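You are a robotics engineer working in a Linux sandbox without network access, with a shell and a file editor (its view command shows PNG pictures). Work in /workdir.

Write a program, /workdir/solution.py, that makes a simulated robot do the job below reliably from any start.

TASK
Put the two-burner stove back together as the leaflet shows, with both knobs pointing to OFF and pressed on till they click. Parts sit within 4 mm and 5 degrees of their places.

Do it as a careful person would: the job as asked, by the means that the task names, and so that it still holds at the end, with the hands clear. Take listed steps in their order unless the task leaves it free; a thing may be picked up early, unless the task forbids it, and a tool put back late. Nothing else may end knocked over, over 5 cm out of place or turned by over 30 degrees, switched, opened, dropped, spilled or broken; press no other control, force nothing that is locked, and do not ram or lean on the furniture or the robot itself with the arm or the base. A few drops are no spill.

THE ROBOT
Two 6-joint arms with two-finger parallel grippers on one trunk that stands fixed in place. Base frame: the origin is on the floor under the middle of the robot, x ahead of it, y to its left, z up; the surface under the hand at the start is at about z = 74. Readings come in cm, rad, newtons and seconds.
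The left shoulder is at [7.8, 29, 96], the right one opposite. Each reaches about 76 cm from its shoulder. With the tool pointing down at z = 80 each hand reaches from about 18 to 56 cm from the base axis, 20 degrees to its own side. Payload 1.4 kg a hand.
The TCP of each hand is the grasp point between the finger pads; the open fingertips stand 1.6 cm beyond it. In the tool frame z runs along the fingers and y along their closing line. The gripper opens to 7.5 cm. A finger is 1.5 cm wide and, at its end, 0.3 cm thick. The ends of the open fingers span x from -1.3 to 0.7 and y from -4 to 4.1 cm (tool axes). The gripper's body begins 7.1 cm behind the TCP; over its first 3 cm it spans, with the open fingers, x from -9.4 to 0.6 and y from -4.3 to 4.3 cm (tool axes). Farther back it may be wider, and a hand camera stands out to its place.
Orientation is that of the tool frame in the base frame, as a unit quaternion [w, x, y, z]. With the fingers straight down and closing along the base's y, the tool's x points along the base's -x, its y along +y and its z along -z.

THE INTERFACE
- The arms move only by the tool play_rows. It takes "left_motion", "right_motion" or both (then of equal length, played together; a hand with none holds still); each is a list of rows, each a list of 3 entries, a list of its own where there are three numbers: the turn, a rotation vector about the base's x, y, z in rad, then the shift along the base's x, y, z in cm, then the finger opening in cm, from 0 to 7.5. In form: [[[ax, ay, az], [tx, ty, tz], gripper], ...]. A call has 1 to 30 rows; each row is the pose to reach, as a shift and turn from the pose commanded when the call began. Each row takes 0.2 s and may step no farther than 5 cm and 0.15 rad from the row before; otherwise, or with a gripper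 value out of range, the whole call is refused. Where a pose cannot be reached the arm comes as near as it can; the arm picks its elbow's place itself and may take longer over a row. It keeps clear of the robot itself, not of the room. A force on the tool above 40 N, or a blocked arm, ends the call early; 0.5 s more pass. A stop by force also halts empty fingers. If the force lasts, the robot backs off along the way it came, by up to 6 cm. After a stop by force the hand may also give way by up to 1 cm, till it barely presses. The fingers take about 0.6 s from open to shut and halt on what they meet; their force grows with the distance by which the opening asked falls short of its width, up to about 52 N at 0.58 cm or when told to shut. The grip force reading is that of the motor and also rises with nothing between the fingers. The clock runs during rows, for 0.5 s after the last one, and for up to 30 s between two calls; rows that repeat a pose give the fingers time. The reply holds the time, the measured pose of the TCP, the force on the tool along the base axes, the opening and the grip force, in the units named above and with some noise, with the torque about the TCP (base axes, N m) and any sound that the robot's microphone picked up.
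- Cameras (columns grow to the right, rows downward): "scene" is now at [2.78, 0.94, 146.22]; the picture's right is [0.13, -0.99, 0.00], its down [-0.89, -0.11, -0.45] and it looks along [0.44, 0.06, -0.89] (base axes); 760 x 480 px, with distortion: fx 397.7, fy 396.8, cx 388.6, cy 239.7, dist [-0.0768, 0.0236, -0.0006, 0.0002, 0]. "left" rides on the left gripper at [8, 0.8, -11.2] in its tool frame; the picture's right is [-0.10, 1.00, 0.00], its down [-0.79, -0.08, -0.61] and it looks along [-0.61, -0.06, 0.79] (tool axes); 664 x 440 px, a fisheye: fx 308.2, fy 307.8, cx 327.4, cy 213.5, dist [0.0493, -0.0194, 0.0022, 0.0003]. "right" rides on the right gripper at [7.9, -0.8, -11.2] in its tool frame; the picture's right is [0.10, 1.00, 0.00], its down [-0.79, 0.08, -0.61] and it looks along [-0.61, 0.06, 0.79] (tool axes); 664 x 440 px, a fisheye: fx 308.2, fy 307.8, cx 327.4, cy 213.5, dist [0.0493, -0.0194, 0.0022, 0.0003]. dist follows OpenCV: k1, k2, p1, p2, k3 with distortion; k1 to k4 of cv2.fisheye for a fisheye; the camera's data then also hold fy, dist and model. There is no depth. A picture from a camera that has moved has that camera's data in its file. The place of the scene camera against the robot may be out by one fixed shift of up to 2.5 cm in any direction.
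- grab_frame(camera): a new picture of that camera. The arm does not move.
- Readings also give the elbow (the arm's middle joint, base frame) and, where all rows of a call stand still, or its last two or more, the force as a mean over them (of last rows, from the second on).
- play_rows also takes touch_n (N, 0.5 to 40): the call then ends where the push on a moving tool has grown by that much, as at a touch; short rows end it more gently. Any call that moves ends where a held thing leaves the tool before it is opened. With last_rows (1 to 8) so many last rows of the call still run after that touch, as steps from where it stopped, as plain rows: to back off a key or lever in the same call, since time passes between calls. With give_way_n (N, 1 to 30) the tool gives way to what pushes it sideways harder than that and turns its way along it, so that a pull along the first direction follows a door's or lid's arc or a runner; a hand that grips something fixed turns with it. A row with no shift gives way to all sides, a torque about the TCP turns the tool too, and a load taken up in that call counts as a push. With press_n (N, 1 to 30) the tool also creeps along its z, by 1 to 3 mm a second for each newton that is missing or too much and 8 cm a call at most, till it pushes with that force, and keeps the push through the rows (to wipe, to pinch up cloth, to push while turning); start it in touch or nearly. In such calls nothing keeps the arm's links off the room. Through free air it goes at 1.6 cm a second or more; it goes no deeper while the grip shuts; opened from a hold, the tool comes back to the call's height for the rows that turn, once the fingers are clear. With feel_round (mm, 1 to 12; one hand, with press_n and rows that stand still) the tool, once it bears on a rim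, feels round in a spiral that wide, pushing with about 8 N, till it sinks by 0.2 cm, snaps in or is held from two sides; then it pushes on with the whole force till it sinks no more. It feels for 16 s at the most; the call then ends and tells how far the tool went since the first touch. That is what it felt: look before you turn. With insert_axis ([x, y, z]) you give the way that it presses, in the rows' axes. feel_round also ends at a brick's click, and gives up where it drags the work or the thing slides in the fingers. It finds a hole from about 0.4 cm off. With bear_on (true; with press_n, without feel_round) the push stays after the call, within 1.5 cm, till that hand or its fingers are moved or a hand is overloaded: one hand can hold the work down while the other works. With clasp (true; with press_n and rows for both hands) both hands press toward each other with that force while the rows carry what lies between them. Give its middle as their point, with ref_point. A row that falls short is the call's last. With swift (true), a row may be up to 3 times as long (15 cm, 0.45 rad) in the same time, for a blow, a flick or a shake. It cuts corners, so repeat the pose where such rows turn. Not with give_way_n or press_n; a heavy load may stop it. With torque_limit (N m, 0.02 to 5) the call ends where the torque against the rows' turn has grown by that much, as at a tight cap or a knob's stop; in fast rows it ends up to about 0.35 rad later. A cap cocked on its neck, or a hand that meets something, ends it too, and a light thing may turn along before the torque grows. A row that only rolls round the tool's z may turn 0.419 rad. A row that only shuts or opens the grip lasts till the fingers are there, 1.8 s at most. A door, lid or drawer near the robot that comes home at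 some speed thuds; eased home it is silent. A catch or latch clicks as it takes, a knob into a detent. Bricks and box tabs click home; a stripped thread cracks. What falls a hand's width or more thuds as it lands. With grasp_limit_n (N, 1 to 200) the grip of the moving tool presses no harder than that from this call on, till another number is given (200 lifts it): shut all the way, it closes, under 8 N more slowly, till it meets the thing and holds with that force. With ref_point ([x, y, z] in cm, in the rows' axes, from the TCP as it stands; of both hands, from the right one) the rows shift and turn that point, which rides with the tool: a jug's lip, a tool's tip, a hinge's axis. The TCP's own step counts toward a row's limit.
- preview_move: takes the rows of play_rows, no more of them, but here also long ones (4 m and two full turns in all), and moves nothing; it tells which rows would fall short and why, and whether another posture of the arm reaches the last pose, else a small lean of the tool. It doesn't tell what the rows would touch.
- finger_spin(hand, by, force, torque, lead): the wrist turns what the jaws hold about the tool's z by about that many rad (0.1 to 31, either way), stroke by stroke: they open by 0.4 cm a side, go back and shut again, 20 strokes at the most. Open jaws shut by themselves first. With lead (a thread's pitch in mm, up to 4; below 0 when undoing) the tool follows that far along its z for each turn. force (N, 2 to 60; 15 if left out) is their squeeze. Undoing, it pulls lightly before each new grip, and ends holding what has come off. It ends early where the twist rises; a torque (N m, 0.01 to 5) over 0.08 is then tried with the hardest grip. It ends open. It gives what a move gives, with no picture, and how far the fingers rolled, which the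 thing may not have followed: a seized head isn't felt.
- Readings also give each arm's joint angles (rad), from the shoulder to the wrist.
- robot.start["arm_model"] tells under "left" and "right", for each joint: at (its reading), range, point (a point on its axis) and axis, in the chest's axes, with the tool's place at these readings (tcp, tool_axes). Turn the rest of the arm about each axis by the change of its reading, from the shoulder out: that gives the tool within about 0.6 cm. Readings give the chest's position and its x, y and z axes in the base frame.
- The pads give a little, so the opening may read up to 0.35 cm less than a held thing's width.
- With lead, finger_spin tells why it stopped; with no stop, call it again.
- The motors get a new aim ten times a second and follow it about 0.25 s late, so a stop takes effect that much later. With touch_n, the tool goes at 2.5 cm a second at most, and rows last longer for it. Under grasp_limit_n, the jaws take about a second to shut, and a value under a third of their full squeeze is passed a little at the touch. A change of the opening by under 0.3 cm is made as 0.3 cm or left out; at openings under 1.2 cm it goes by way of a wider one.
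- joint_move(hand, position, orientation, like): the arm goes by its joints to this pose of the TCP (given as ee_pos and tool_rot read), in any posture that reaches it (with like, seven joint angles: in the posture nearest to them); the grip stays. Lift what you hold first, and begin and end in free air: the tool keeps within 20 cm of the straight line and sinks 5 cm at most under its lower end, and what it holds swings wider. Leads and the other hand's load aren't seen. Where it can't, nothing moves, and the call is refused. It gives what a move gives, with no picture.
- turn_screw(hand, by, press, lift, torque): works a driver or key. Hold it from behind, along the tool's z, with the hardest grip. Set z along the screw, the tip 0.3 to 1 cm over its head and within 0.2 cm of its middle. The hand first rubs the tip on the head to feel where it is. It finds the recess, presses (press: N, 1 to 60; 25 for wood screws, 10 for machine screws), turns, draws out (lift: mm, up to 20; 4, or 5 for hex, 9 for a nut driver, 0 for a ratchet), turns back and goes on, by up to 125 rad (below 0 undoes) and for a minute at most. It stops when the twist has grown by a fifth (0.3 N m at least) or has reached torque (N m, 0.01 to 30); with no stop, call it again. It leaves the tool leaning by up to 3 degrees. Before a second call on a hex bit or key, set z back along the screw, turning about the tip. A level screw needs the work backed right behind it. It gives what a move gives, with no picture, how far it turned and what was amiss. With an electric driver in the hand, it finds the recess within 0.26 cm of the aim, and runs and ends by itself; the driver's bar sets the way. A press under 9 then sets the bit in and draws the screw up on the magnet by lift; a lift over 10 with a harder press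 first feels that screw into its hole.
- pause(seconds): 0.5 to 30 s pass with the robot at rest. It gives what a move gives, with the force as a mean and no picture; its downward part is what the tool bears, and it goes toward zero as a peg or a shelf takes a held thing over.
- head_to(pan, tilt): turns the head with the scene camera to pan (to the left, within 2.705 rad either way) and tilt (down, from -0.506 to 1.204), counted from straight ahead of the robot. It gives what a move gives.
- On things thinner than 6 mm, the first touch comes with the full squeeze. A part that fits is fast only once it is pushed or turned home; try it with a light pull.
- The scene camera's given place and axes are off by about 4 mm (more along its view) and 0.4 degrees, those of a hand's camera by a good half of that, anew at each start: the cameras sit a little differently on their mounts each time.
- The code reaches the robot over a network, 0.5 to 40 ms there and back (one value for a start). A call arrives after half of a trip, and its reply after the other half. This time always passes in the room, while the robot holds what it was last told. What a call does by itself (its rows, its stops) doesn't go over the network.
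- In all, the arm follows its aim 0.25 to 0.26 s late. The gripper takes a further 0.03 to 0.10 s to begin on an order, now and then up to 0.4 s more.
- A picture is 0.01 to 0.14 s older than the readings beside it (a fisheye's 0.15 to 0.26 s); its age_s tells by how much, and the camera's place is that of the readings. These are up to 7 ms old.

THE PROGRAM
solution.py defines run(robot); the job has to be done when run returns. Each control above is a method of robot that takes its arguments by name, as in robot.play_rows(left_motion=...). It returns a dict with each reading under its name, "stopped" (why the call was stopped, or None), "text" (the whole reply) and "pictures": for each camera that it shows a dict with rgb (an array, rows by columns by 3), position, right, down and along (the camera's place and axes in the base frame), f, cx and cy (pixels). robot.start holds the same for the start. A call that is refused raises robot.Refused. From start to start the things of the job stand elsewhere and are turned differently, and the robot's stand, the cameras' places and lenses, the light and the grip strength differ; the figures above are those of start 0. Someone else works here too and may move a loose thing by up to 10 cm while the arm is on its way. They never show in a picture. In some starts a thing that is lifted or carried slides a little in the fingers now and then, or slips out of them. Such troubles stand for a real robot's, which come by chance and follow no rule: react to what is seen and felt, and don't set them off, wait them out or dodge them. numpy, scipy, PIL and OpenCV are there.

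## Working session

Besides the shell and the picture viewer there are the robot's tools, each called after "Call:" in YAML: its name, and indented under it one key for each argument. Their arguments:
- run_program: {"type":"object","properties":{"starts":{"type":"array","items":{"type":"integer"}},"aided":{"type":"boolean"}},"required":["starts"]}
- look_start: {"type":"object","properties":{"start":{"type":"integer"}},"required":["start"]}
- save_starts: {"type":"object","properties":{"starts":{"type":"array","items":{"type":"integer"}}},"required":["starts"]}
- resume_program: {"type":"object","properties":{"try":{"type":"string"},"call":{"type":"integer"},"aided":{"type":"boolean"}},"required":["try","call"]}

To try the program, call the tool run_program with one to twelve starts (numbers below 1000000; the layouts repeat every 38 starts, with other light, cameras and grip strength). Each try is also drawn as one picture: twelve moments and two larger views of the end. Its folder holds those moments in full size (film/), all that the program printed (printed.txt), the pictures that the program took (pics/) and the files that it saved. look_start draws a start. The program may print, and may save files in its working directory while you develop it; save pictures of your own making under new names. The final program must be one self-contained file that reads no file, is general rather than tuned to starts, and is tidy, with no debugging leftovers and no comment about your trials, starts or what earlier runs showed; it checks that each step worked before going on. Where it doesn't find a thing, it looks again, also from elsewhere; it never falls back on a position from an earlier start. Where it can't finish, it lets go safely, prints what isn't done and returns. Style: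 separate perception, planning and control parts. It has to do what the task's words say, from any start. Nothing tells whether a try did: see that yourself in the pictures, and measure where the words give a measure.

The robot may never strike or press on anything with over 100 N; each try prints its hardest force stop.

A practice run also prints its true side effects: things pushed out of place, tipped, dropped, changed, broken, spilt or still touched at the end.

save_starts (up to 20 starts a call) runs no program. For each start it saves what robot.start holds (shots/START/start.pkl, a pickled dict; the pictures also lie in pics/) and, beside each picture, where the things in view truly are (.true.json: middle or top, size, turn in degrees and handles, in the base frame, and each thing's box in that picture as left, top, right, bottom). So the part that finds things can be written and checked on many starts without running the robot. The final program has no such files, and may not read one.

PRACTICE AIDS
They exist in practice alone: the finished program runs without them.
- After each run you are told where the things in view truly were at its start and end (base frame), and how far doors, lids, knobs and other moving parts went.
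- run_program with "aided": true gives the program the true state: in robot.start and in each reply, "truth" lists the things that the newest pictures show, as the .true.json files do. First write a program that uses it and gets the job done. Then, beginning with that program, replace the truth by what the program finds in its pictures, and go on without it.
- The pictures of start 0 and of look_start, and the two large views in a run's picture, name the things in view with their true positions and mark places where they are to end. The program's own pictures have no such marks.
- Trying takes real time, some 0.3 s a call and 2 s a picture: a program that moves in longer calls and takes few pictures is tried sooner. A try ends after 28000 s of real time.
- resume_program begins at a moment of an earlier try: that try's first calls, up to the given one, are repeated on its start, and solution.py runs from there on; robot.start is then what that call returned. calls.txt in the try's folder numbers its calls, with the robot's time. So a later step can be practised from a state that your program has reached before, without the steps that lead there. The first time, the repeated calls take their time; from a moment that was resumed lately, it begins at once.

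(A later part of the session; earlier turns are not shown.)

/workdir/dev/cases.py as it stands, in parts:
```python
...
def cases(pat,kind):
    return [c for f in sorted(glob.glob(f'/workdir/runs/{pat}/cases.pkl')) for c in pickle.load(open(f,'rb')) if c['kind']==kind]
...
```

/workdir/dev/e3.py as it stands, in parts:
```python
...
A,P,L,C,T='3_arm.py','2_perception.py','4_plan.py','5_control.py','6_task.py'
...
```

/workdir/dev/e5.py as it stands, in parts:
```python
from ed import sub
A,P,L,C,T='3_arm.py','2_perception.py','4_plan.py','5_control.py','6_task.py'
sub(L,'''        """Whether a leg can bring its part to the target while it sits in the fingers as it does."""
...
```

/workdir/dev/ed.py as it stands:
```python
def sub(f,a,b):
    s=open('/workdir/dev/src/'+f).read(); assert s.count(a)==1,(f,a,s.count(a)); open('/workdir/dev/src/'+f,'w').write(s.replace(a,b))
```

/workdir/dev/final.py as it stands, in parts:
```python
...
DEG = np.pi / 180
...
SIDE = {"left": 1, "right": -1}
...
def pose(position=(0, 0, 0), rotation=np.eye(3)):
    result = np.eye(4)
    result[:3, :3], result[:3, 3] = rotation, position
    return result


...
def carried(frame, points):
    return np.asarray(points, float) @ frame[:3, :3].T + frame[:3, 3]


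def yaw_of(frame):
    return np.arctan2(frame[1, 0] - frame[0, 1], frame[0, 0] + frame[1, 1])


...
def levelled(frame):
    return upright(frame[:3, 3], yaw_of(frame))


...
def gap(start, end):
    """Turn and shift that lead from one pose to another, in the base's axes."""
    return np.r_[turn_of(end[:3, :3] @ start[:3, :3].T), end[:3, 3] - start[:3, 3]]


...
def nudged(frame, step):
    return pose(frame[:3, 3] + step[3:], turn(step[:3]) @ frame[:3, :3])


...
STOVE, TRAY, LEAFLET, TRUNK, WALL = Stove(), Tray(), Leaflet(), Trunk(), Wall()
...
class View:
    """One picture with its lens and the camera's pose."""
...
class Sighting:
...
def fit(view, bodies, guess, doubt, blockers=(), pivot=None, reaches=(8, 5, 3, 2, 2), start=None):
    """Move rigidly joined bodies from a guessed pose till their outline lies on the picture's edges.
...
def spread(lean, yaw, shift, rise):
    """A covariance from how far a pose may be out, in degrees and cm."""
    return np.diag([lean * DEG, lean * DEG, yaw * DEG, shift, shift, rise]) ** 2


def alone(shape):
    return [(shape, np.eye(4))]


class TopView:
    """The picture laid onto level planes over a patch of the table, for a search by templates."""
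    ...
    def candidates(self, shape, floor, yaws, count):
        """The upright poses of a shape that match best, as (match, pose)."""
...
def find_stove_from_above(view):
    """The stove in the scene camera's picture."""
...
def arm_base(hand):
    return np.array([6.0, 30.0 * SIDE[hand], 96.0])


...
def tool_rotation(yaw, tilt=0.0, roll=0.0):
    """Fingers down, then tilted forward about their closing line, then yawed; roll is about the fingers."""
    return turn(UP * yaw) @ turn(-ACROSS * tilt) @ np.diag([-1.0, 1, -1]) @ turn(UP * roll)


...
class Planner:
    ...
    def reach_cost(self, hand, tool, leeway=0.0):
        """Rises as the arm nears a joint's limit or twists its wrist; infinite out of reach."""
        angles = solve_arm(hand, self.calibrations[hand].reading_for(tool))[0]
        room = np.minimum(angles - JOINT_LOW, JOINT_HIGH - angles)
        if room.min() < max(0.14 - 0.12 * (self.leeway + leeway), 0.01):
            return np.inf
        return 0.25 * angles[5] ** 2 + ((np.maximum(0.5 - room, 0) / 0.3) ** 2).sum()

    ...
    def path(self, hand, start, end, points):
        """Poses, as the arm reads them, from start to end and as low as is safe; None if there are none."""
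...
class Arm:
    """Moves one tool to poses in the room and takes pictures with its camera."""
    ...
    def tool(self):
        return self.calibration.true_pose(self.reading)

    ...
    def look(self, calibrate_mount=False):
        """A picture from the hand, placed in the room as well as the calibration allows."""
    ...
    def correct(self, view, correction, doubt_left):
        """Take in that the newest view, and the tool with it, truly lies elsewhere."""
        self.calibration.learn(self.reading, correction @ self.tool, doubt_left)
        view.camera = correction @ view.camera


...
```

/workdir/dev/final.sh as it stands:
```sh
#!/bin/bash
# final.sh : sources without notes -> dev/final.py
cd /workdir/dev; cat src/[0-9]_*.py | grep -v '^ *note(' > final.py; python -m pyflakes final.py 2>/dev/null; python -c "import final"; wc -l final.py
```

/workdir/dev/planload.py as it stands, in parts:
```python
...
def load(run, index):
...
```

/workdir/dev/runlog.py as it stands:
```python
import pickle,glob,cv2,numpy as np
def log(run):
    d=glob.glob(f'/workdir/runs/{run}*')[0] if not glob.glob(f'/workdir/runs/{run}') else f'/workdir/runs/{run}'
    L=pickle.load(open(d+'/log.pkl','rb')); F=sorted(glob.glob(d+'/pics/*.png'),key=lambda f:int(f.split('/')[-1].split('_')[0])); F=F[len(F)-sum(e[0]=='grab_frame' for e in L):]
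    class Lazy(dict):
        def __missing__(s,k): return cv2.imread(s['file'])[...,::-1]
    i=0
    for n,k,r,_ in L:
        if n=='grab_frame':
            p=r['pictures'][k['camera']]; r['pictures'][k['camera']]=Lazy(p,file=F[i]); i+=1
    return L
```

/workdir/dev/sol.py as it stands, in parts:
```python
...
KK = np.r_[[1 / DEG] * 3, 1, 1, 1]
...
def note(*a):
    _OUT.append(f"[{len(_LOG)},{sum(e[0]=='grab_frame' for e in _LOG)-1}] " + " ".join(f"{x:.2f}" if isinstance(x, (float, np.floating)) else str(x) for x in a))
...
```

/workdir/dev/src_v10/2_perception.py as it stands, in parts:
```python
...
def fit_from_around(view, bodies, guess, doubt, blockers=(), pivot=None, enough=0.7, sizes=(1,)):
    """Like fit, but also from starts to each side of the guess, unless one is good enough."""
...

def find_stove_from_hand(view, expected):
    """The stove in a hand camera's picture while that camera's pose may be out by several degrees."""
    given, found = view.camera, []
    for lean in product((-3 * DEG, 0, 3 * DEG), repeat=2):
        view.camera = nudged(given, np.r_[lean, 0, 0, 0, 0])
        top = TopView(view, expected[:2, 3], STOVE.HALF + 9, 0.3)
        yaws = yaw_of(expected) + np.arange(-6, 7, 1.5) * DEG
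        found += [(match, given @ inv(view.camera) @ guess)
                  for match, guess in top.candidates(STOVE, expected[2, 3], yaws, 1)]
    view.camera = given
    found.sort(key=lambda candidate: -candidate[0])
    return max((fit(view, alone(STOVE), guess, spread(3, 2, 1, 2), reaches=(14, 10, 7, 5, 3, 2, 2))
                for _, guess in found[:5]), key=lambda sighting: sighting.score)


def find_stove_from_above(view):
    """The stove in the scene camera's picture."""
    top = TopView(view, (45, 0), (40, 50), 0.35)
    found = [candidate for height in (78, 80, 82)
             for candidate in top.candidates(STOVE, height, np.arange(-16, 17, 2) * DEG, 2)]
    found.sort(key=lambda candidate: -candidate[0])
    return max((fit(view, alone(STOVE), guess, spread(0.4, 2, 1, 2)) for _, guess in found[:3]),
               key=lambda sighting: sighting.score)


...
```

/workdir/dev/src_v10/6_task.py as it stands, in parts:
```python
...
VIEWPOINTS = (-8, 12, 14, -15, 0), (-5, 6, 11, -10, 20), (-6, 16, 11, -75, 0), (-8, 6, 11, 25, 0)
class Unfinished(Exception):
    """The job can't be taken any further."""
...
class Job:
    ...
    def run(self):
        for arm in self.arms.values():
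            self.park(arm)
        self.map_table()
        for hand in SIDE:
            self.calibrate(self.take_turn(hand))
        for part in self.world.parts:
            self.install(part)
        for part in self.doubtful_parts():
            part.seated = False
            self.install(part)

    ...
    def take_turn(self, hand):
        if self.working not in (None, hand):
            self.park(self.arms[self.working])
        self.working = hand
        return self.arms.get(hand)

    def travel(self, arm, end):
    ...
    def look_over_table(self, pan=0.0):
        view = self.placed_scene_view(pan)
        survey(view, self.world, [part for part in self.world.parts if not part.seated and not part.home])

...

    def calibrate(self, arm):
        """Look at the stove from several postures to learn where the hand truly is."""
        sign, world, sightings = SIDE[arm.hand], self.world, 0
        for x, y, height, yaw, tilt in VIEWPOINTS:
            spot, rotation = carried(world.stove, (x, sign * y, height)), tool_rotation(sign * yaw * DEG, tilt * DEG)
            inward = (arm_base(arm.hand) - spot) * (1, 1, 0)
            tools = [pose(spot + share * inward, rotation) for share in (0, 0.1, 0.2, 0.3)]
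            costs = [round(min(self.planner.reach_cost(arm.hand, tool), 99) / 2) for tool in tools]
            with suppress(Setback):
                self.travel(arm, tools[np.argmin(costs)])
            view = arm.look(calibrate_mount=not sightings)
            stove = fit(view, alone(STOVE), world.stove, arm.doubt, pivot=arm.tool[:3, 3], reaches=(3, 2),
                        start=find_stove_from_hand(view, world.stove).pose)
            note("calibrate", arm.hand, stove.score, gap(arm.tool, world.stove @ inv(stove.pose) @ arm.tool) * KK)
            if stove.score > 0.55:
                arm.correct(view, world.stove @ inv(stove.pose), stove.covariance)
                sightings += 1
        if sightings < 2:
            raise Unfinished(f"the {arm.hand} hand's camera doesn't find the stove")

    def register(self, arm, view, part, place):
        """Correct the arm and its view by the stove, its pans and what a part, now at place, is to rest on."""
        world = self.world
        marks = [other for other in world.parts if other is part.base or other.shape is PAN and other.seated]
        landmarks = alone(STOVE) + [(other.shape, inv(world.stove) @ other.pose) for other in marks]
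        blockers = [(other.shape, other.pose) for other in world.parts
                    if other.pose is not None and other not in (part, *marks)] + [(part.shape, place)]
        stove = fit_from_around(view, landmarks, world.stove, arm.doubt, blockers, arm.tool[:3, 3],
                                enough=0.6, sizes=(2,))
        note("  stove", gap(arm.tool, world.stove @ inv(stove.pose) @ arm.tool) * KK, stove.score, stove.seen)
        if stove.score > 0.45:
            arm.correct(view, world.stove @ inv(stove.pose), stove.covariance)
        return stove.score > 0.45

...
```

```bash
cd /workdir/dev; cat src/5_control.py
```

```text
# ======================================================================================
# Control
# ======================================================================================

class Setback(Exception):
    """A step went wrong in a way that another attempt may mend."""


class Link:
    """Calls the robot and keeps its newest readings."""

    def __init__(self, robot):
        self.robot, self.readings, self.sounds = robot, robot.start, []

    def call(self, name, **arguments):
        try:
            reply = getattr(self.robot, name)(**arguments)
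        except self.robot.Refused as refusal:
            raise Setback(refusal) from refusal
        if "left_ee_pos" in reply:
            self.readings = reply
        if reply.get("heard"):
            self.sounds.append(str(reply["heard"]))
        return reply

    @property
    def clicked(self):
        return any(word in sound for sound in self.sounds for word in ("snap", "click"))

    def view(self, camera):
        return View(self.call("grab_frame", camera=camera)["pictures"][camera])


class Arm:
    """Moves one tool to poses in the room and takes pictures with its camera."""
    ROW_SHIFT, ROW_TURN, ROWS = 3.0, 0.13, 30
    MOST_SAG = np.repeat([5 * DEG, 2.0], 3)

    def __init__(self, link, hand):
        self.link, self.hand = link, hand
        self.calibration = Calibration(hand)
        self.mount_error = np.eye(4)
        self.aim, self.opening = self.reading, min(self.width, 7.5)
        self.sag = np.zeros(6)      # how far from its aim the tool comes to rest

    @property
    def reading(self):
        w, x, y, z = self.link.readings[self.hand + "_tool_rot"]
        return pose(self.link.readings[self.hand + "_ee_pos"], Rotation.from_quat([x, y, z, w]).as_matrix())

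    @property
    def tool(self):
        return self.calibration.true_pose(self.reading)

    @property
    def doubt(self):
        return self.calibration.doubt(self.reading)

    @property
    def width(self):
        return self.link.readings[self.hand + "_gripper_width"]

    def play(self, aims, pace=1.0, **options):
        """Lead the aim through poses as the arm reads them. Returns whether a touch ended the move."""
        rows, last = [], self.aim
        for aim in aims:
            step = gap(last, aim)
            count = int(max(norm(step[:3]) / self.ROW_TURN, norm(step[3:]) / self.ROW_SHIFT) / pace) + 1
            rows += [nudged(last, step * (index + 1) / count) for index in range(count)]
            last = aim
        for first in range(0, len(rows), self.ROWS):
            batch = rows[first:first + self.ROWS]
            motion = [[step[:3].tolist(), step[3:].tolist(), float(self.opening)]
                      for step in (gap(self.aim, row) for row in batch)]
            reply = self.link.call("play_rows", **{self.hand + "_motion": motion}, **options)
            stop = reply["stopped"] or "out of reach" * ("out of reach" in reply["text"])
            self.aim = self.reading if stop else batch[-1]
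            if stop and "by as much as was asked" in stop:
                return True
            if stop:
                raise Setback(stop)
        return False

    def follow(self, tools, **options):
        return self.play([nudged(self.calibration.reading_for(tool), -self.sag) for tool in tools], **options)

    def settle(self, tool, run_up=1.8 * UP, tolerance=0.08):
        """Come slowly to a pose along one line, and again, till the sag on that line is allowed for."""
        for share in (0.9, 0.6, 0.5, 0.5, 0.4):
            self.follow([pose(run_up * rest) @ tool for rest in (1, 1, 0.75, 0.5, 0.25, 0)])
            if gap(self.aim, self.reading)[5] > 0.7:
                raise Setback("something holds the hand up")
            miss = gap(tool, self.tool)
            self.sag = np.clip(self.sag + share * miss, -self.MOST_SAG, self.MOST_SAG)
            if norm(miss[3:5]) < tolerance and abs(miss[5]) < 0.25 and norm(miss[:3]) < 1 * DEG:
                return

    def lift(self, height, **options):
        self.play([within_reach(self.hand, raised(self.aim, height * share)) for share in (0.33, 0.66, 1)], **options)

    def press(self, force):
        self.play([self.aim] * 10, press_n=force, insert_axis=[0, 0, -1])

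    def grip(self, opening, **options):
        self.opening = float(np.clip(opening, 0, 7.5))
        self.play([self.aim], **options)

    def come_to_rest(self):
        for _ in range(5):
            before = self.reading
            self.link.call("pause", seconds=0.5)
            if norm(gap(before, self.reading)[3:]) < 0.15:
                return

    def look(self, calibrate_mount=False):
        """A picture from the hand, placed in the room as well as the calibration allows."""
        self.come_to_rest()                         # the picture is older than the readings
        view, fingers = self.link.view(self.hand), Fingers(self.width)
        view.camera = inv(self.reading) @ view.camera
        if calibrate_mount:
            sighting = fit(view, alone(fingers), np.eye(4), spread(0.15, 0.15, 0.2, 0.2), pivot=view.eye)
            if sighting.score > 0.7:
                self.mount_error = inv(sighting.pose)
        view.camera = self.mount_error @ view.camera
        for hull in fingers.hulls():
            view.leave_out(hull)
        view.camera = self.tool @ view.camera
        return view

    def correct(self, view, correction, doubt_left):
        """Take in that the newest view, and the tool with it, truly lies elsewhere."""
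        self.calibration.learn(self.reading, correction @ self.tool, doubt_left)
        view.camera = correction @ view.camera
```

```bash
cd /workdir/dev; nproc; ls ../runs | sed 's/_start.*//' | sort | uniq -c | tail -22; grep -h "calibrate" ../runs/03[2-4]*/notes.txt ../runs/02[3-6]*/notes.txt | awk '{print $3, $4}' | awk '$2<0.6' | sort | uniq -c; grep -H "calibrate" ../runs/03[2-4]*/notes.txt ../runs/02[3-6]*/notes.txt | awk '$4<0.6' | cut -c1-150
```

```text
2
      1 010
      1 011
      1 012
      1 013
      8 014
      1 015
      8 016
      1 017
      3 018
      8 019
     12 020
     12 022
     12 023
     12 024
     12 026
      1 028
      1 029
      1 030
      1 031
     12 032
     12 033
     12 034
      1 left 0.01
      1 right 0.08
      1 right 0.16
      1 right 0.18
      1 right 0.23
      1 right 0.43
      2 right 0.58
../runs/032_start160/notes.txt:[26,7] calibrate right 0.08 [ 1.15  0.04  0.27 -0.04  0.93  0.59]
../runs/034_start170/notes.txt:[21,5] calibrate right 0.18 [-1.77 -2.26 -3.42  3.09 -2.69 -0.08]
../runs/034_start170/notes.txt:[24,6] calibrate right 0.16 [ 1.72 -1.91 -3.23  3.07 -5.63  0.85]
../runs/034_start170/notes.txt:[27,7] calibrate right 0.43 [-0.17 -0.93 -0.95  0.37  3.21  2.13]
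../runs/023_start46/notes.txt:[27,7] calibrate right 0.23 [-0.08  0.02 -0.03  0.02 -0.02 -0.05]
../runs/023_start51/notes.txt:[13,3] calibrate left 0.01 [-0.07  0.02  0.01 -0.01 -0.13  0.01]
../runs/024_start78/notes.txt:[20,5] calibrate right 0.58 [-1.82  2.41  2.94  0.38 -1.45  0.63]
../runs/026_start78/notes.txt:[20,5] calibrate right 0.58 [-1.83  2.41  2.91  0.43 -1.44  0.56]
```

```bash
cd /workdir/dev; cat > caltest.py <<'E'
"""Collect the calibration pictures of earlier tries as uncalibrated cases."""
import sys,glob,pickle,os,numpy as np
from multiprocessing import Pool
from runlog import log
import final as m
def one(run):
    try: L=log(run)
    except Exception as e: return []
    out=[]; readings=None; stove=None; n=0
    class Link:
        pass
    for name,k,r,_ in L:
        if isinstance(r,dict) and 'left_ee_pos' in r: readings=r
        if name!='grab_frame': continue
        p=r['pictures'][k['camera']]
        if k['camera']=='scene':
            if stove is None: stove=m.levelled(m.find_stove_from_above(m.View(p)).pose)
            continue
        n+=1
        if n>8: break
        out.append(dict(run=run,n=n,hand=k['camera'],picture={**p},readings={a:b for a,b in readings.items() if a not in('pictures','truth','text')},stove=stove))
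    return out
if __name__=='__main__':
    runs=[os.path.basename(d) for b in ('023','024','026','032','033','034') for d in sorted(glob.glob(f'/workdir/runs/{b}_start*')) if os.path.exists(d+'/log.pkl')]
    with Pool(os.cpu_count()) as P: C=sum(P.map(one,runs),[])
    pickle.dump(C,open('calcases.pkl','wb')); print(len(C))
E
./final.sh; export OMP_NUM_THREADS=1 OPENBLAS_NUM_THREADS=1; time python caltest.py
```

```text
1976 final.py
576
real	1m1.624s
user	1m35.424s
sys	0m0.800s
```

```bash
cd /workdir/dev; cat > calbench.py <<'E'
import sys,pickle,os,time,numpy as np,cv2
from multiprocessing import Pool
from itertools import product
import final as m
from final import *
cv2.setNumThreads(1)
def mkview(c):
    p=dict(c['picture']); p['rgb']=cv2.imread(p['file'])[...,::-1]
    class L:
        readings=c['readings']
        def call(s,*a,**k): return {}
        def view(s,cam): return m.View(p)
    arm=m.Arm(L(),c['hand']); return arm,arm.look(calibrate_mount=True)
def new(view, expected):
    given, best = view.camera, Sighting(expected)
    for leans, rises in (((-3, 0, 3), (0,)), ((-3, 0, 3), (-1.5, 1.5)), ((-6, -4.5, -1.5, 1.5, 4.5, 6), (-2.2, -0.8, 0.8, 2.2))):
        found = []
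        for lean, rise in product(product(leans, repeat=2), rises):
            view.camera = nudged(given, np.r_[np.array(lean) * DEG, 0, 0, 0, rise])
            top = TopView(view, expected[:2, 3], STOVE.HALF + 9, 0.3)
            yaws = yaw_of(expected) + np.arange(-6, 7, 1.5) * DEG
            found += [(match, given @ inv(view.camera) @ guess)
                      for match, guess in top.candidates(STOVE, expected[2, 3], yaws, 1)]
        view.camera = given
        found.sort(key=lambda candidate: -candidate[0])
        best = max([best] + [fit(view, alone(STOVE), guess, spread(3, 2, 1, 2), reaches=(14, 10, 7, 5, 3, 2, 2))
                for _, guess in found[:5]], key=lambda sighting: sighting.score)
        if best.score > 0.65: break
    return best
def one(c):
    arm,view=mkview(c); t=time.process_time()
    s=(new if sys.argv[1]=='new' else m.find_stove_from_hand)(view,c['stove'])
    t=time.process_time()-t
    f=m.fit(view,alone(STOVE),c['stove'],arm.doubt,pivot=arm.tool[:3,3],reaches=(3,2),start=s.pose)
    g=gap(arm.tool,c['stove']@inv(f.pose)@arm.tool)*np.r_[[57.3]*3,1,1,1]
    return c['run'],c['n'],c['hand'],s.score,f.score,t,g
if __name__=='__main__':
    C=pickle.load(open('calcases.pkl','rb'))
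    if len(sys.argv)>2: C=[c for c in C if any(a in c['run'] for a in sys.argv[2:])]
    with Pool(2) as P: R=P.map(one,C,1)
    np.set_printoptions(precision=1,suppress=True)
    pickle.dump(R,open(f'/tmp/cal_{sys.argv[1]}.pkl','wb'))
    for r in R:
        if min(r[3:5])<0.62 or len(R)<20: print(*r[:3],'%.2f %.2f %.1fs'%r[3:6],r[6])
    print(len(R),'failed',sum(r[4]<=0.55 for r in R),'time',np.mean([r[5] for r in R]))
E
export OMP_NUM_THREADS=1 OPENBLAS_NUM_THREADS=1; python calbench.py old start170; python calbench.py new start170
```

```text
034_start170 1 left 0.81 0.81 2.2s [ 3.2 -1.6 -2.3  0.6  1.6  1.6]
034_start170 2 left 0.78 0.78 2.4s [ 3.4 -2.2 -1.1  0.6  1.6  1.6]
034_start170 3 left 0.80 0.80 2.2s [ 3.4 -1.4 -2.3  0.6  1.3  1.8]
034_start170 4 left 0.78 0.78 2.1s [ 3.3 -1.9 -2.2  0.6  1.7  1.4]
034_start170 5 right 0.19 0.18 2.1s [-1.8 -2.3 -3.4  3.1 -2.7 -0.1]
034_start170 6 right 0.18 0.16 2.6s [ 1.7 -1.9 -3.2  3.1 -5.6  0.9]
034_start170 7 right 0.39 0.43 2.2s [-0.2 -0.9 -1.   0.4  3.2  2.1]
034_start170 8 right 0.77 0.77 2.3s [ 4.  -3.4 -1.1  0.   2.3  2. ]
8 failed 3 time 2.2668717970000003
034_start170 1 left 0.81 0.81 2.2s [ 3.2 -1.6 -2.3  0.6  1.6  1.6]
034_start170 2 left 0.78 0.78 2.3s [ 3.4 -2.2 -1.1  0.6  1.6  1.6]
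034_start170 3 left 0.80 0.80 2.3s [ 3.4 -1.4 -2.3  0.6  1.3  1.8]
034_start170 4 left 0.78 0.78 2.1s [ 3.3 -1.9 -2.2  0.6  1.7  1.4]
034_start170 5 right 0.82 0.82 6.2s [ 4.  -3.5 -0.9 -0.   2.4  1.7]
034_start170 6 right 0.74 0.74 6.4s [ 4.5 -3.  -0.4 -0.2  2.4  2.4]
034_start170 7 right 0.73 0.73 6.6s [ 3.7 -3.3 -1.  -0.2  2.4  1.8]
034_start170 8 right 0.77 0.77 2.3s [ 4.  -3.4 -1.1  0.   2.3  2. ]
8 failed 0 time 3.7976378822499997
```

```bash
cd /workdir/dev; export OMP_NUM_THREADS=1 OPENBLAS_NUM_THREADS=1; timeout 570 python calbench.py new 034_ 033_ 032_start160 023_start46 023_start51 024_start78 032_start15
```

```text
023_start46 7 right 0.28 0.10 36.2s [12.6 -2.2  4.6 -0.8 14.6 -2.4]
024_start78 5 right 0.60 0.58 39.5s [-1.8  2.4  2.9  0.4 -1.5  0.6]
024_start78 7 right 0.52 0.54 39.4s [ 0.7  0.8  3.8  0.5 -1.9  0.1]
032_start158 7 right 0.55 0.52 39.4s [-0.2 -0.6  2.2 -0.5 -0.6  1.4]
032_start160 7 right 0.30 0.09 39.1s [12.5 -1.7  3.9  0.3 15.7 -2.9]
033_start162 7 right 0.62 0.62 38.3s [-1.7  1.2  2.2 -0.5 -1.8  0.9]
033_start167 7 right 0.56 0.53 27.6s [-1.9 -0.6  0.3  0.9 -0.2  1.5]
034_start174 7 right 0.63 0.62 25.7s [ 1.4  1.2  2.6  0.3  0.2 -0.1]
034_start177 3 left 0.57 0.56 27.1s [ 0.4  0.7 -1.1 -1.2 -1.4  1.9]
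256 failed 5 time 3.682431478140624
```

```bash
cd /workdir/dev; sed -n 192,520p src/6_task.py
```

```text
    # ---- one part

    def install(self, part):
        hint = None
        for _ in range(ATTEMPTS):
            if part.pose is None:
                self.locate(part, hint)
            leg = self.planner.next_leg(part)
            if leg is None:
                note("no route for", part.name, part.pose[:3, 3])
                hint, part.pose = part.pose[:3, 3], None
                continue
            note("==", part.name, leg.hand, "final" if leg.final else "slide" if leg.sliding else "rest", "cost", leg.cost, "tilt", np.arccos(-leg.grasp.tool[2, 2]) / DEG, "w", leg.grasp.width, leg.grasp.shove, "yaws", yaw_of(leg.source) / DEG, yaw_of(leg.target) / DEG)
            arm = self.take_turn(leg.hand)
            try:
                if self.approach(arm, part, leg):
                    self.move(arm, part, leg)
                hint = leg.target[:3, 3]
            except Setback as reason:
                note("SETBACK", str(reason)[:80], arm.width)
                self.planner.shun(leg)
                arm, part.upset = self.arms[self.working], True
                hint = (leg.source if self.load is None else arm.tool @ self.load.held)[:3, 3]
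                self.recover(arm)
                self.look_over_table()
            if part.seated:
                return
        raise Unfinished(f"the {part.name} can't be brought to its place")

    def approach(self, arm, part, leg):
        """Bring the open fingers up to a part. Returns False if the leg doesn't suit what shows there."""
        shape, grasp, world = part.shape, leg.grasp, self.world
        arm.opening = grasp.opening
        self.travel(arm, raised(leg.source @ grasp.clear, 4))
        view = arm.look()
        if part.home and self.register(arm, view, part, part.pose) and self.accept(view, part):
            return False
        seen = find_part(view, world, part, part.pose[:3, 3])
        if self.as_planned(part, seen, leg) and part.shape is shape:
            arm.settle(part.pose @ grasp.clear, grasp.run_up(part.pose), 0.3)
            view = arm.look()
            seen = follow_part(view, shape, part.pose, spread(2, 5, 0.3, 0.3), world.things(without=part))
            seen = find_part(view, world, part, part.pose[:3, 3]) if seen is None or part.upset else seen
            return self.as_planned(part, seen, leg) and part.shape is shape
        return False

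    def as_planned(self, part, seen, leg):
        """Note where a part was seen. Returns whether the leg can still take it from there."""
        if seen is None:
            self.world.misses.append((part.shape, part.pose))
            part.pose, part.home = None, False
            raise Setback("it isn't where it was")
        part.pose = facing_like(part.shape, as_it_lies(seen), leg.source)
        note("  seen", gap(leg.source, part.pose) * KK)
        return self.planner.still_suits(leg, part)

    def move(self, arm, part, leg):
        arm.settle(part.pose @ leg.grasp.clear, leg.grasp.run_up(part.pose), 0.15)
        arm.follow([part.pose @ leg.grasp.entry], pace=0.16, touch_n=12)
        note("  at it", gap(part.pose @ leg.grasp.entry, arm.tool) * KK)
        part.home = False
        if leg.sliding:
            self.slide(arm, part, pose((leg.target - leg.source)[:3, 3]))
        else:
            self.pick(arm, part, leg)
            self.put(self.hand_over(arm, part, leg.target) if leg.handing_over else arm)

    @staticmethod
    def slide(arm, part, shift):
        """Draw a part along with the fingertips pressed lightly on its top."""
        part.pose = shift @ part.pose
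        arm.play([arm.aim] * 10 + [shift @ arm.aim], pace=0.1, press_n=4, insert_axis=[0, 0, -1])
        arm.lift(3, pace=0.4)

    def pick(self, arm, part, leg):
        origin, grasp = part.pose, leg.grasp
        arm.grip(0)
        note("  grip", "width", arm.width, grasp.width)
        if not grasp.holds(arm.width):
            raise Setback("the fingers have missed it")
        self.load, part.pose = Load(part, leg, grasp.held, origin @ pose(AHEAD * grasp.shove)), None
        arm.lift(3)
        self.watch_load(arm, over_stove=False)
        note("  in hand", gap(origin, origin @ grasp.tool @ self.load.held) * KK)

    def hand_over(self, giver, part, meeting):
        """Right an overturned part by passing it to the other hand. Returns that arm."""
        self.travel(giver, meeting @ inv(self.load.held))
        self.watch_load(giver, over_stove=False)
        taker, shape = self.arms[OTHER[giver.hand]], OTHER_WAY_UP[part.shape]
        leg = self.planner.taking_over(taker.hand, part, giver.tool @ self.load.held)
        if leg is None:
            raise Setback("there is no room to set it down")
        try:
            self.take_from_air(taker, shape, leg.grasp, leg.source)
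        except Setback:
            self.let_go(taker)
            self.park(taker)
            raise
        part.shape, self.load = shape, Load(part, leg, leg.grasp.held, leg.target)
        self.let_go(giver)
        self.take_turn(taker.hand)
        return taker

    def take_from_air(self, arm, shape, grasp, place):
        arm.opening = grasp.opening
        self.travel(arm, place @ raised(grasp.clear, 3))
        for back in (1, 0, 0):
            sighting = fit_from_around(arm.look(), alone(shape), place, spread(3, 3, 0.6, 0.6))
            note("  offered", gap(place, sighting.pose) * KK, sighting.score)
            if sighting.score > 0.35:
                place = pose(sighting.pose[:3, 3], place[:3, :3])
            arm.settle(place @ raised(grasp.clear, back), grasp.run_up(place), 0.15)
        arm.follow([place @ grasp.tool], pace=0.16, touch_n=12)
        arm.grip(0)
        note("  taken", arm.width, grasp.width)
        if not grasp.holds(arm.width):
            raise Setback("the other hand has missed it")

    @staticmethod
    def let_go(arm, way_back=4):
        with suppress(Setback):
            arm.grip(7.5)
            arm.play([within_reach(arm.hand, arm.aim @ pose(-way_back * UP))], pace=0.4)

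    def put(self, arm):
        """Carry the held part to its target on the stove, let go of it and look at it."""
        part, goal = self.load.part, self.load.leg.target
        if self.load.leg.final:
            part.home = self.seat(arm, goal)
        else:
            self.carry_over(arm, goal)
            self.watch_load(arm)
            self.set_down(arm, goal)
        self.release(arm, goal)
        view = arm.look()
        self.register(arm, view, part, goal)
        if not self.accept(view, part):
            part.pose = find_part(view, self.world, part, goal[:3, 3])

    def accept(self, view, part):
        """Take a part as seated if it went home and the picture agrees."""
        seen = see_seated(view, self.world, part) if part.home else None
        if seen is not None:
            part.pose, part.seated = seen, True
        return part.seated

    def line_up(self, arm, goal):
        """Bring the held part to a pose, by sight. Returns whether the stove was recognised."""
        recognised = False
        for _ in range(3):
            arm.settle(goal @ inv(self.load.held))
            recognised |= self.watch_load(arm)
            miss = gap(arm.tool @ self.load.held, goal)
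            note("  servo", miss * KK)
            if norm(miss[3:5]) < 0.13 and abs(miss[5]) < 0.4 and norm(miss[:3]) < 2.5 * DEG:
                break
        return recognised

    def seat(self, arm, goal):
        """Carry the held part over its seat and lower it in. Returns whether it went home."""
        load, plunge, drift = self.load, self.load.part.plunge, np.zeros(2)
        hover, down = plunge + 0.55, max(0.5 * plunge, 0.3)
        self.travel(arm, raised(goal @ inv(load.held), hover + LOOK_HEIGHT))
        recognised = self.watch_load(arm)
        for trial in TRIAL_OFFSETS:
            offset = trial - drift
            if not (self.line_up(arm, pose(np.r_[offset, hover]) @ goal) or recognised):
                raise Setback("the stove isn't where it was")
            self.link.sounds.clear()
            arm.follow([pose(np.r_[offset, -0.15]) @ goal @ inv(load.held)], pace=0.16, touch_n=12)
            miss = self.way_left(arm, goal)
            if down <= miss[2] < 0.9 * plunge and norm(miss[:2] - offset) < 0.45:     # caught on its way in
                arm.play([pose(np.r_[miss[:2] - offset, -miss[2] - 0.15]) @ arm.aim], pace=0.16, touch_n=12)
                miss = self.way_left(arm, goal)
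            if miss[2] < down:
                return load.part.shape is not KNOB or self.press_on(arm)
            drift = np.clip(drift + 0.6 * (miss[:2] - trial), -0.4, 0.4)
            arm.lift(hover + 0.5, pace=0.3)
        raise Setback("it doesn't go down")

    def way_left(self, arm, goal):
        """Where the held part shows, as a shift from its goal."""
        self.watch_load(arm)
        note("  down", gap(goal, arm.tool @ self.load.held) * KK, self.link.readings[arm.hand + "_contact_force"])
        return gap(goal, arm.tool @ self.load.held)[3:]

    def press_on(self, arm):
        """Push a knob down its stem and ease off again. Returns whether it clicked."""
        for force in (20, 26, 30):
            if not self.link.clicked:
                arm.press(force)
        arm.press(4)
        return self.link.clicked

    def carry_over(self, arm, place):
        self.travel(arm, raised(place, 3) @ inv(self.load.grasp.held))

    def set_down(self, arm, place):
        """Stand the held part on a level surface, which rights it if it has turned in the fingers."""
        tool = place @ inv(self.load.grasp.held)
        arm.settle(raised(tool, 1.0), tolerance=0.3)
        arm.follow([raised(tool, -0.3)], pace=0.16, touch_n=12)

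    def release(self, arm, place):
        load, self.load = self.load, None
        load.part.pose = place
        if load.grasp.lift[2] > 0:
            arm.follow([raised(arm.tool, load.grasp.lift[2])])
        arm.grip(min(load.grasp.opening, arm.width + 1.4))
        arm.play([within_reach(arm.hand, pose(place[:3, :3] @ load.grasp.way_out) @ arm.aim)], pace=0.4)
        arm.lift(3, pace=0.4)

    def recover(self, arm):
        """After a setback: put what is still held back, or else down where it is, and draw away."""
        load = self.load
        if self.is_holding(arm):
            with suppress(Setback):
                arm.lift(2, pace=0.4)
                self.carry_over(arm, load.origin)
                self.set_down(arm, load.origin)
                self.release(arm, load.origin)
                return
        if self.is_holding(arm):
            point = (arm.tool @ load.held)[:3, 3]
            with suppress(Setback):
                arm.play([raised(arm.aim, self.world.floor_at(point) - point[2])], pace=0.16, touch_n=12)
        self.load = None
        with suppress(Setback):
            arm.grip(max(arm.opening, arm.width + 1.4))
            arm.play([within_reach(arm.hand, arm.aim @ pose(-2 * UP))], pace=0.4)
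        with suppress(Setback):
            arm.lift(3)

    def is_holding(self, arm):
        return self.load is not None and arm.width > self.load.grasp.width / 2


def run(robot):
    job = Job(robot)
    try:
        job.run()
    except (Unfinished, Setback) as reason:
        parts = parts_in_order() if job.world is None else job.world.parts
        print(f"Stopped: {reason}. Not in place:", ", ".join(part.name for part in parts if not part.seated))
    with suppress(Unfinished):
        job.take_turn(None)
```

```bash
cd /workdir/dev; cat > /tmp/e.py <<'E'
from ed import sub
s=open('src/2_perception.py').read()
old=s[s.index('def find_stove_from_hand'):s.index('def find_stove_from_above')]
sub('2_perception.py', old, '''def find_stove_from_hand(view, expected):
    """The stove in a hand camera's picture while that camera's pose may be out by several degrees and cm."""
    given, best, yaws = view.camera, Sighting(expected), yaw_of(expected) + np.arange(-6, 7, 1.5) * DEG
    for leans, rises in (((-3, 0, 3), (0,)), ((-5, -2.5, 0, 2.5, 5), (-1.7, 0, 1.7))):
        found = []
        for roll, pitch, rise in product(leans, leans, rises):
            view.camera = nudged(given, np.array([roll * DEG, pitch * DEG, 0, 0, 0, rise]))
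            top = TopView(view, expected[:2, 3], STOVE.HALF + 9, 0.3)
            found += [(match, given @ inv(view.camera) @ guess)
                      for match, guess in top.candidates(STOVE, expected[2, 3], yaws, 1)]
        view.camera = given
        for _, guess in sorted(found, key=lambda candidate: -candidate[0])[:5]:
            sighting = fit(view, alone(STOVE), guess, spread(3, 2, 1, 2), reaches=(14, 10, 7, 5, 3, 2, 2))
            best = max(best, sighting, key=lambda option: option.score)
        if best.score > 0.6:
            break
    return best


''')
s=open('src/6_task.py').read()
old=s[s.index('    def calibrate(self, arm):'):s.index('    def register(')]
sub('6_task.py', old, '''    def calibrate(self, hand):
        """Look at the stove from several postures to learn where the hand truly is."""
        sightings = 0
        for _ in range(3):
            arm = self.take_turn(hand)
            for viewpoint in VIEWPOINTS:
                self.go_to_viewpoint(arm, *viewpoint)
                sightings += self.sight_stove(arm, arm.look(calibrate_mount=not sightings))
            if sightings >= 2:
                return
            self.look_over_table()
        raise Unfinished(f"the {hand} hand's camera doesn't find the stove")

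    def go_to_viewpoint(self, arm, x, y, height, yaw, tilt):
        sign = SIDE[arm.hand]
        spot, rotation = carried(self.world.stove, (x, sign * y, height)), tool_rotation(sign * yaw * DEG, tilt * DEG)
        inward = (arm_base(arm.hand) - spot) * (1, 1, 0)
        tools = [pose(spot + share * inward, rotation) for share in (0, 0.1, 0.2, 0.3)]
        costs = [round(min(self.planner.reach_cost(arm.hand, tool), 99) / 2) for tool in tools]
        with suppress(Setback):
            self.travel(arm, tools[np.argmin(costs)])

    def sight_stove(self, arm, view):
        """Correct an arm that may be far out by the bare stove. Returns whether the stove was recognised."""
        known = self.world.stove
        stove = fit(view, alone(STOVE), known, arm.doubt, pivot=arm.tool[:3, 3], reaches=(3, 2),
                    start=find_stove_from_hand(view, known).pose)
        note("calibrate", arm.hand, stove.score, gap(arm.tool, known @ inv(stove.pose) @ arm.tool) * KK)
        if stove.score > 0.55:
            arm.correct(view, known @ inv(stove.pose), stove.covariance)
        return stove.score > 0.55

''')
sub('6_task.py','            self.calibrate(self.take_turn(hand))\n','            self.calibrate(hand)\n')
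E
PYTHONPATH=. python /tmp/e.py; ./final.sh; ./build.sh; export OMP_NUM_THREADS=1 OPENBLAS_NUM_THREADS=1; python calbench.py old start170 024_start78; awk 'length>120' final.py
```

```text
1992 final.py
024_start78 1 left 0.73 0.73 1.7s [ 2.3  1.1  2.7  0.6 -0.3  0.9]
024_start78 2 left 0.73 0.73 1.6s [ 1.5  1.5  3.1  0.7 -0.2  0.6]
024_start78 3 left 0.74 0.73 1.6s [ 2.2  1.5  2.7  0.3 -0.4  0.9]
024_start78 4 left 0.74 0.74 1.7s [ 2.6  1.6  2.8  0.8 -0.1  0.8]
024_start78 5 right 0.60 0.58 13.6s [-1.8  2.4  2.9  0.4 -1.5  0.6]
024_start78 6 right 0.74 0.74 1.6s [-3.9  3.1  3.4  1.1 -2.   0.2]
024_start78 7 right 0.52 0.54 13.5s [ 0.7  0.8  3.8  0.5 -1.9  0.1]
024_start78 8 right 0.75 0.75 1.6s [-2.5  3.6  3.4  0.8 -2.   0.5]
034_start170 1 left 0.81 0.81 1.5s [ 3.2 -1.6 -2.3  0.6  1.6  1.6]
034_start170 2 left 0.78 0.78 1.5s [ 3.4 -2.2 -1.1  0.6  1.6  1.6]
034_start170 3 left 0.80 0.80 1.4s [ 3.4 -1.4 -2.3  0.6  1.3  1.8]
034_start170 4 left 0.78 0.78 1.4s [ 3.3 -1.9 -2.2  0.6  1.7  1.4]
034_start170 5 right 0.82 0.82 12.3s [ 4.  -3.5 -0.9 -0.   2.4  1.7]
034_start170 6 right 0.74 0.74 12.4s [ 4.5 -3.  -0.4 -0.2  2.4  2.4]
034_start170 7 right 0.73 0.73 12.2s [ 3.7 -3.3 -1.  -0.2  2.4  1.8]
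034_start170 8 right 0.77 0.77 1.4s [ 4.  -3.4 -1.1  0.   2.3  2. ]
16 failed 1 time 5.0637101290625
```

```bash
cd /workdir/dev; grep -h "calibrate\|  stove" ../runs/026_start78/notes.txt | head -24; cat > /tmp/t.py <<'E'
import sys; sys.path.insert(0,'/workdir/dev')
from calbench import *
R=pickle.load(open('/tmp/cal_new.pkl','rb')); low={(r[0],r[1]) for r in R if r[4]<0.68}
C=[c for c in pickle.load(open('calcases.pkl','rb')) if (c['run'],c['n']) in low]
np.set_printoptions(precision=1,suppress=True)
def one(c):
    arm,view=mkview(c)
    s=m.find_stove_from_hand(view,c['stove'])
    s2=fit_from_around(view,alone(STOVE),s.pose,spread(1.5,1,0.5,0.7),pivot=view.eye,enough=0.7,sizes=(1,2))
    g=lambda f: gap(arm.tool,c['stove']@inv(f.pose)@arm.tool)*np.r_[[57.3]*3,1,1,1]
    print(c['run'],c['n'],'%.2f %.2f'%(s.score,s2.score),g(s),g(s2),flush=True)
print(len(C))
with Pool(2) as P: P.map(one,C,1)
E
export OMP_NUM_THREADS=1 OPENBLAS_NUM_THREADS=1; python /tmp/t.py
```

```text
[7,1] calibrate left 0.72 [ 2.25  1.07  2.67  0.63 -0.29  0.82]
[10,2] calibrate left 0.73 [ 0.05  0.28  0.12 -0.01  0.05 -0.01]
[13,3] calibrate left 0.73 [-0.02  0.1  -0.07  0.01 -0.33  0.07]
[16,4] calibrate left 0.73 [ 0.25  0.19  0.12  0.01  0.17 -0.01]
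[20,5] calibrate right 0.58 [-1.83  2.41  2.91  0.43 -1.44  0.56]
[23,6] calibrate right 0.70 [-0.78  1.04  0.81  0.5  -0.42 -0.06]
[26,7] calibrate right 0.72 [-0.1   0.08  0.2   0.1   0.1   0.07]
[29,8] calibrate right 0.74 [-0.07  0.28  0.02  0.12 -0.11 -0.07]
[47,12]   stove [ 0.1  -0.5  -0.19  0.17  0.11  0.07] 0.70 0.40
[51,13]   stove [-0.05 -0.15 -0.01  0.    0.07  0.03] 0.67 0.26
[54,14]   stove [-0.04  0.01 -0.03  0.01 -0.04 -0.02] 0.52 0.32
[60,15]   stove [ 0.01 -0.    0.03 -0.01  0.08 -0.07] 0.71 0.47
[78,19]   stove [-0.27 -0.17  0.1   0.22 -0.16  0.06] 0.72 0.27
[82,20]   stove [-0.02 -0.02  0.06  0.09 -0.13  0.05] 0.59 0.12
[85,21]   stove [ 0.    0.06 -0.02  0.04 -0.03  0.  ] 0.51 0.16
[91,22]   stove [-0.08  0.07 -0.08 -0.01  0.02 -0.14] 0.66 0.27
[108,26]   stove [-0.11  0.17  0.14 -0.3  -0.27 -0.28] 0.63 0.41
[113,27]   stove [-0.02  0.    0.01  0.07 -0.07  0.05] 0.54 0.30
[116,28]   stove [-0.01  0.01 -0.02  0.08 -0.03  0.04] 0.50 0.27
[121,29]   stove [ 0.01  0.02  0.01 -0.06 -0.01 -0.07] 0.71 0.29
[155,36]   stove [ 0.07 -0.05 -0.02 -0.1   0.07  0.07] 0.61 0.37
[160,37]   stove [ 0.02 -0.01 -0.02  0.01  0.03  0.  ] 0.51 0.33
[163,38]   stove [ 0.03 -0.02 -0.02  0.05  0.01  0.03] 0.51 0.29
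[168,39]   stove [-0.   -0.01  0.03 -0.04  0.03  0.  ] 0.66 0.31
15
024_start78 5 0.60 0.64 [-1.9  2.8  3.   0.5 -1.5  0.7] [-1.8  3.5  3.5  0.9 -1.5  0.7]
023_start46 7 0.28 0.29 [-1.  -3.7 -3.7 -2.4 18.7 -1.7] [-0.9 -3.8 -3.6 -2.4 18.6 -1.8]
024_start78 7 0.52 0.58 [ 0.6  2.   3.9  0.7 -1.9  0.4] [-0.5  1.7  3.8  0.7 -1.7  0.2]
032_start158 7 0.55 0.55 [-0.1 -2.3  2.2 -0.9 -0.6  1. ] [-0.1 -2.3  2.2 -0.9 -0.6  1. ]
032_start160 5 0.63 0.64 [-0.4 -1.8  1.1 -0.8  1.8 -0.1] [-0.5 -1.8  1.1 -0.8  1.8 -0.1]
033_start115 7 0.56 0.64 [ 0.4 -0.2  2.7  0.3 -1.5  1. ] [-0.4  1.   2.6  0.5 -1.4  1.2]
032_start160 7 0.30 0.30 [-2.3  0.2 -3.7 -1.6 19.5 -0.5] [-2.4  0.2 -3.8 -1.6 19.5 -0.5]
033_start159 5 0.65 0.65 [-2.   2.3 -6.1  2.6 -1.6  0.5] [-2.   2.3 -6.1  2.6 -1.6  0.5]
033_start162 7 0.62 0.62 [-1.7  1.4  2.2 -0.4 -1.8  0.9] [-2.   1.6  2.2 -0.4 -1.8  0.9]
033_start167 1 0.68 0.68 [1.  1.9 1.5 1.5 0.3 0.8] [1.  1.9 1.5 1.5 0.3 0.8]
034_start172 7 0.63 0.64 [-2.  -0.4  0.2 -0.3 -2.9  0.3] [-2.  -0.4  0.3 -0.3 -2.9  0.3]
034_start174 7 0.63 0.63 [ 1.5  1.3  2.7  0.3  0.1 -0. ] [ 1.4  1.5  2.7  0.4  0.2 -0. ]
033_start167 7 0.52 0.57 [ 2.1 -2.3  0.7  0.8 -0.8  0.7] [ 1.1 -2.4  0.7  0.8 -0.6  0.6]
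034_start177 3 0.67 0.73 [-0.8 -2.6 -1.  -1.8 -1.2  1.5] [-0.8 -2.2 -1.  -1.8 -1.2  1.5]
034_start201 7 0.59 0.65 [ 2.4 -4.7 -1.4 -1.2 -0.6  0.9] [ 1.3 -3.5 -1.4 -1.  -0.4  1.1]
```

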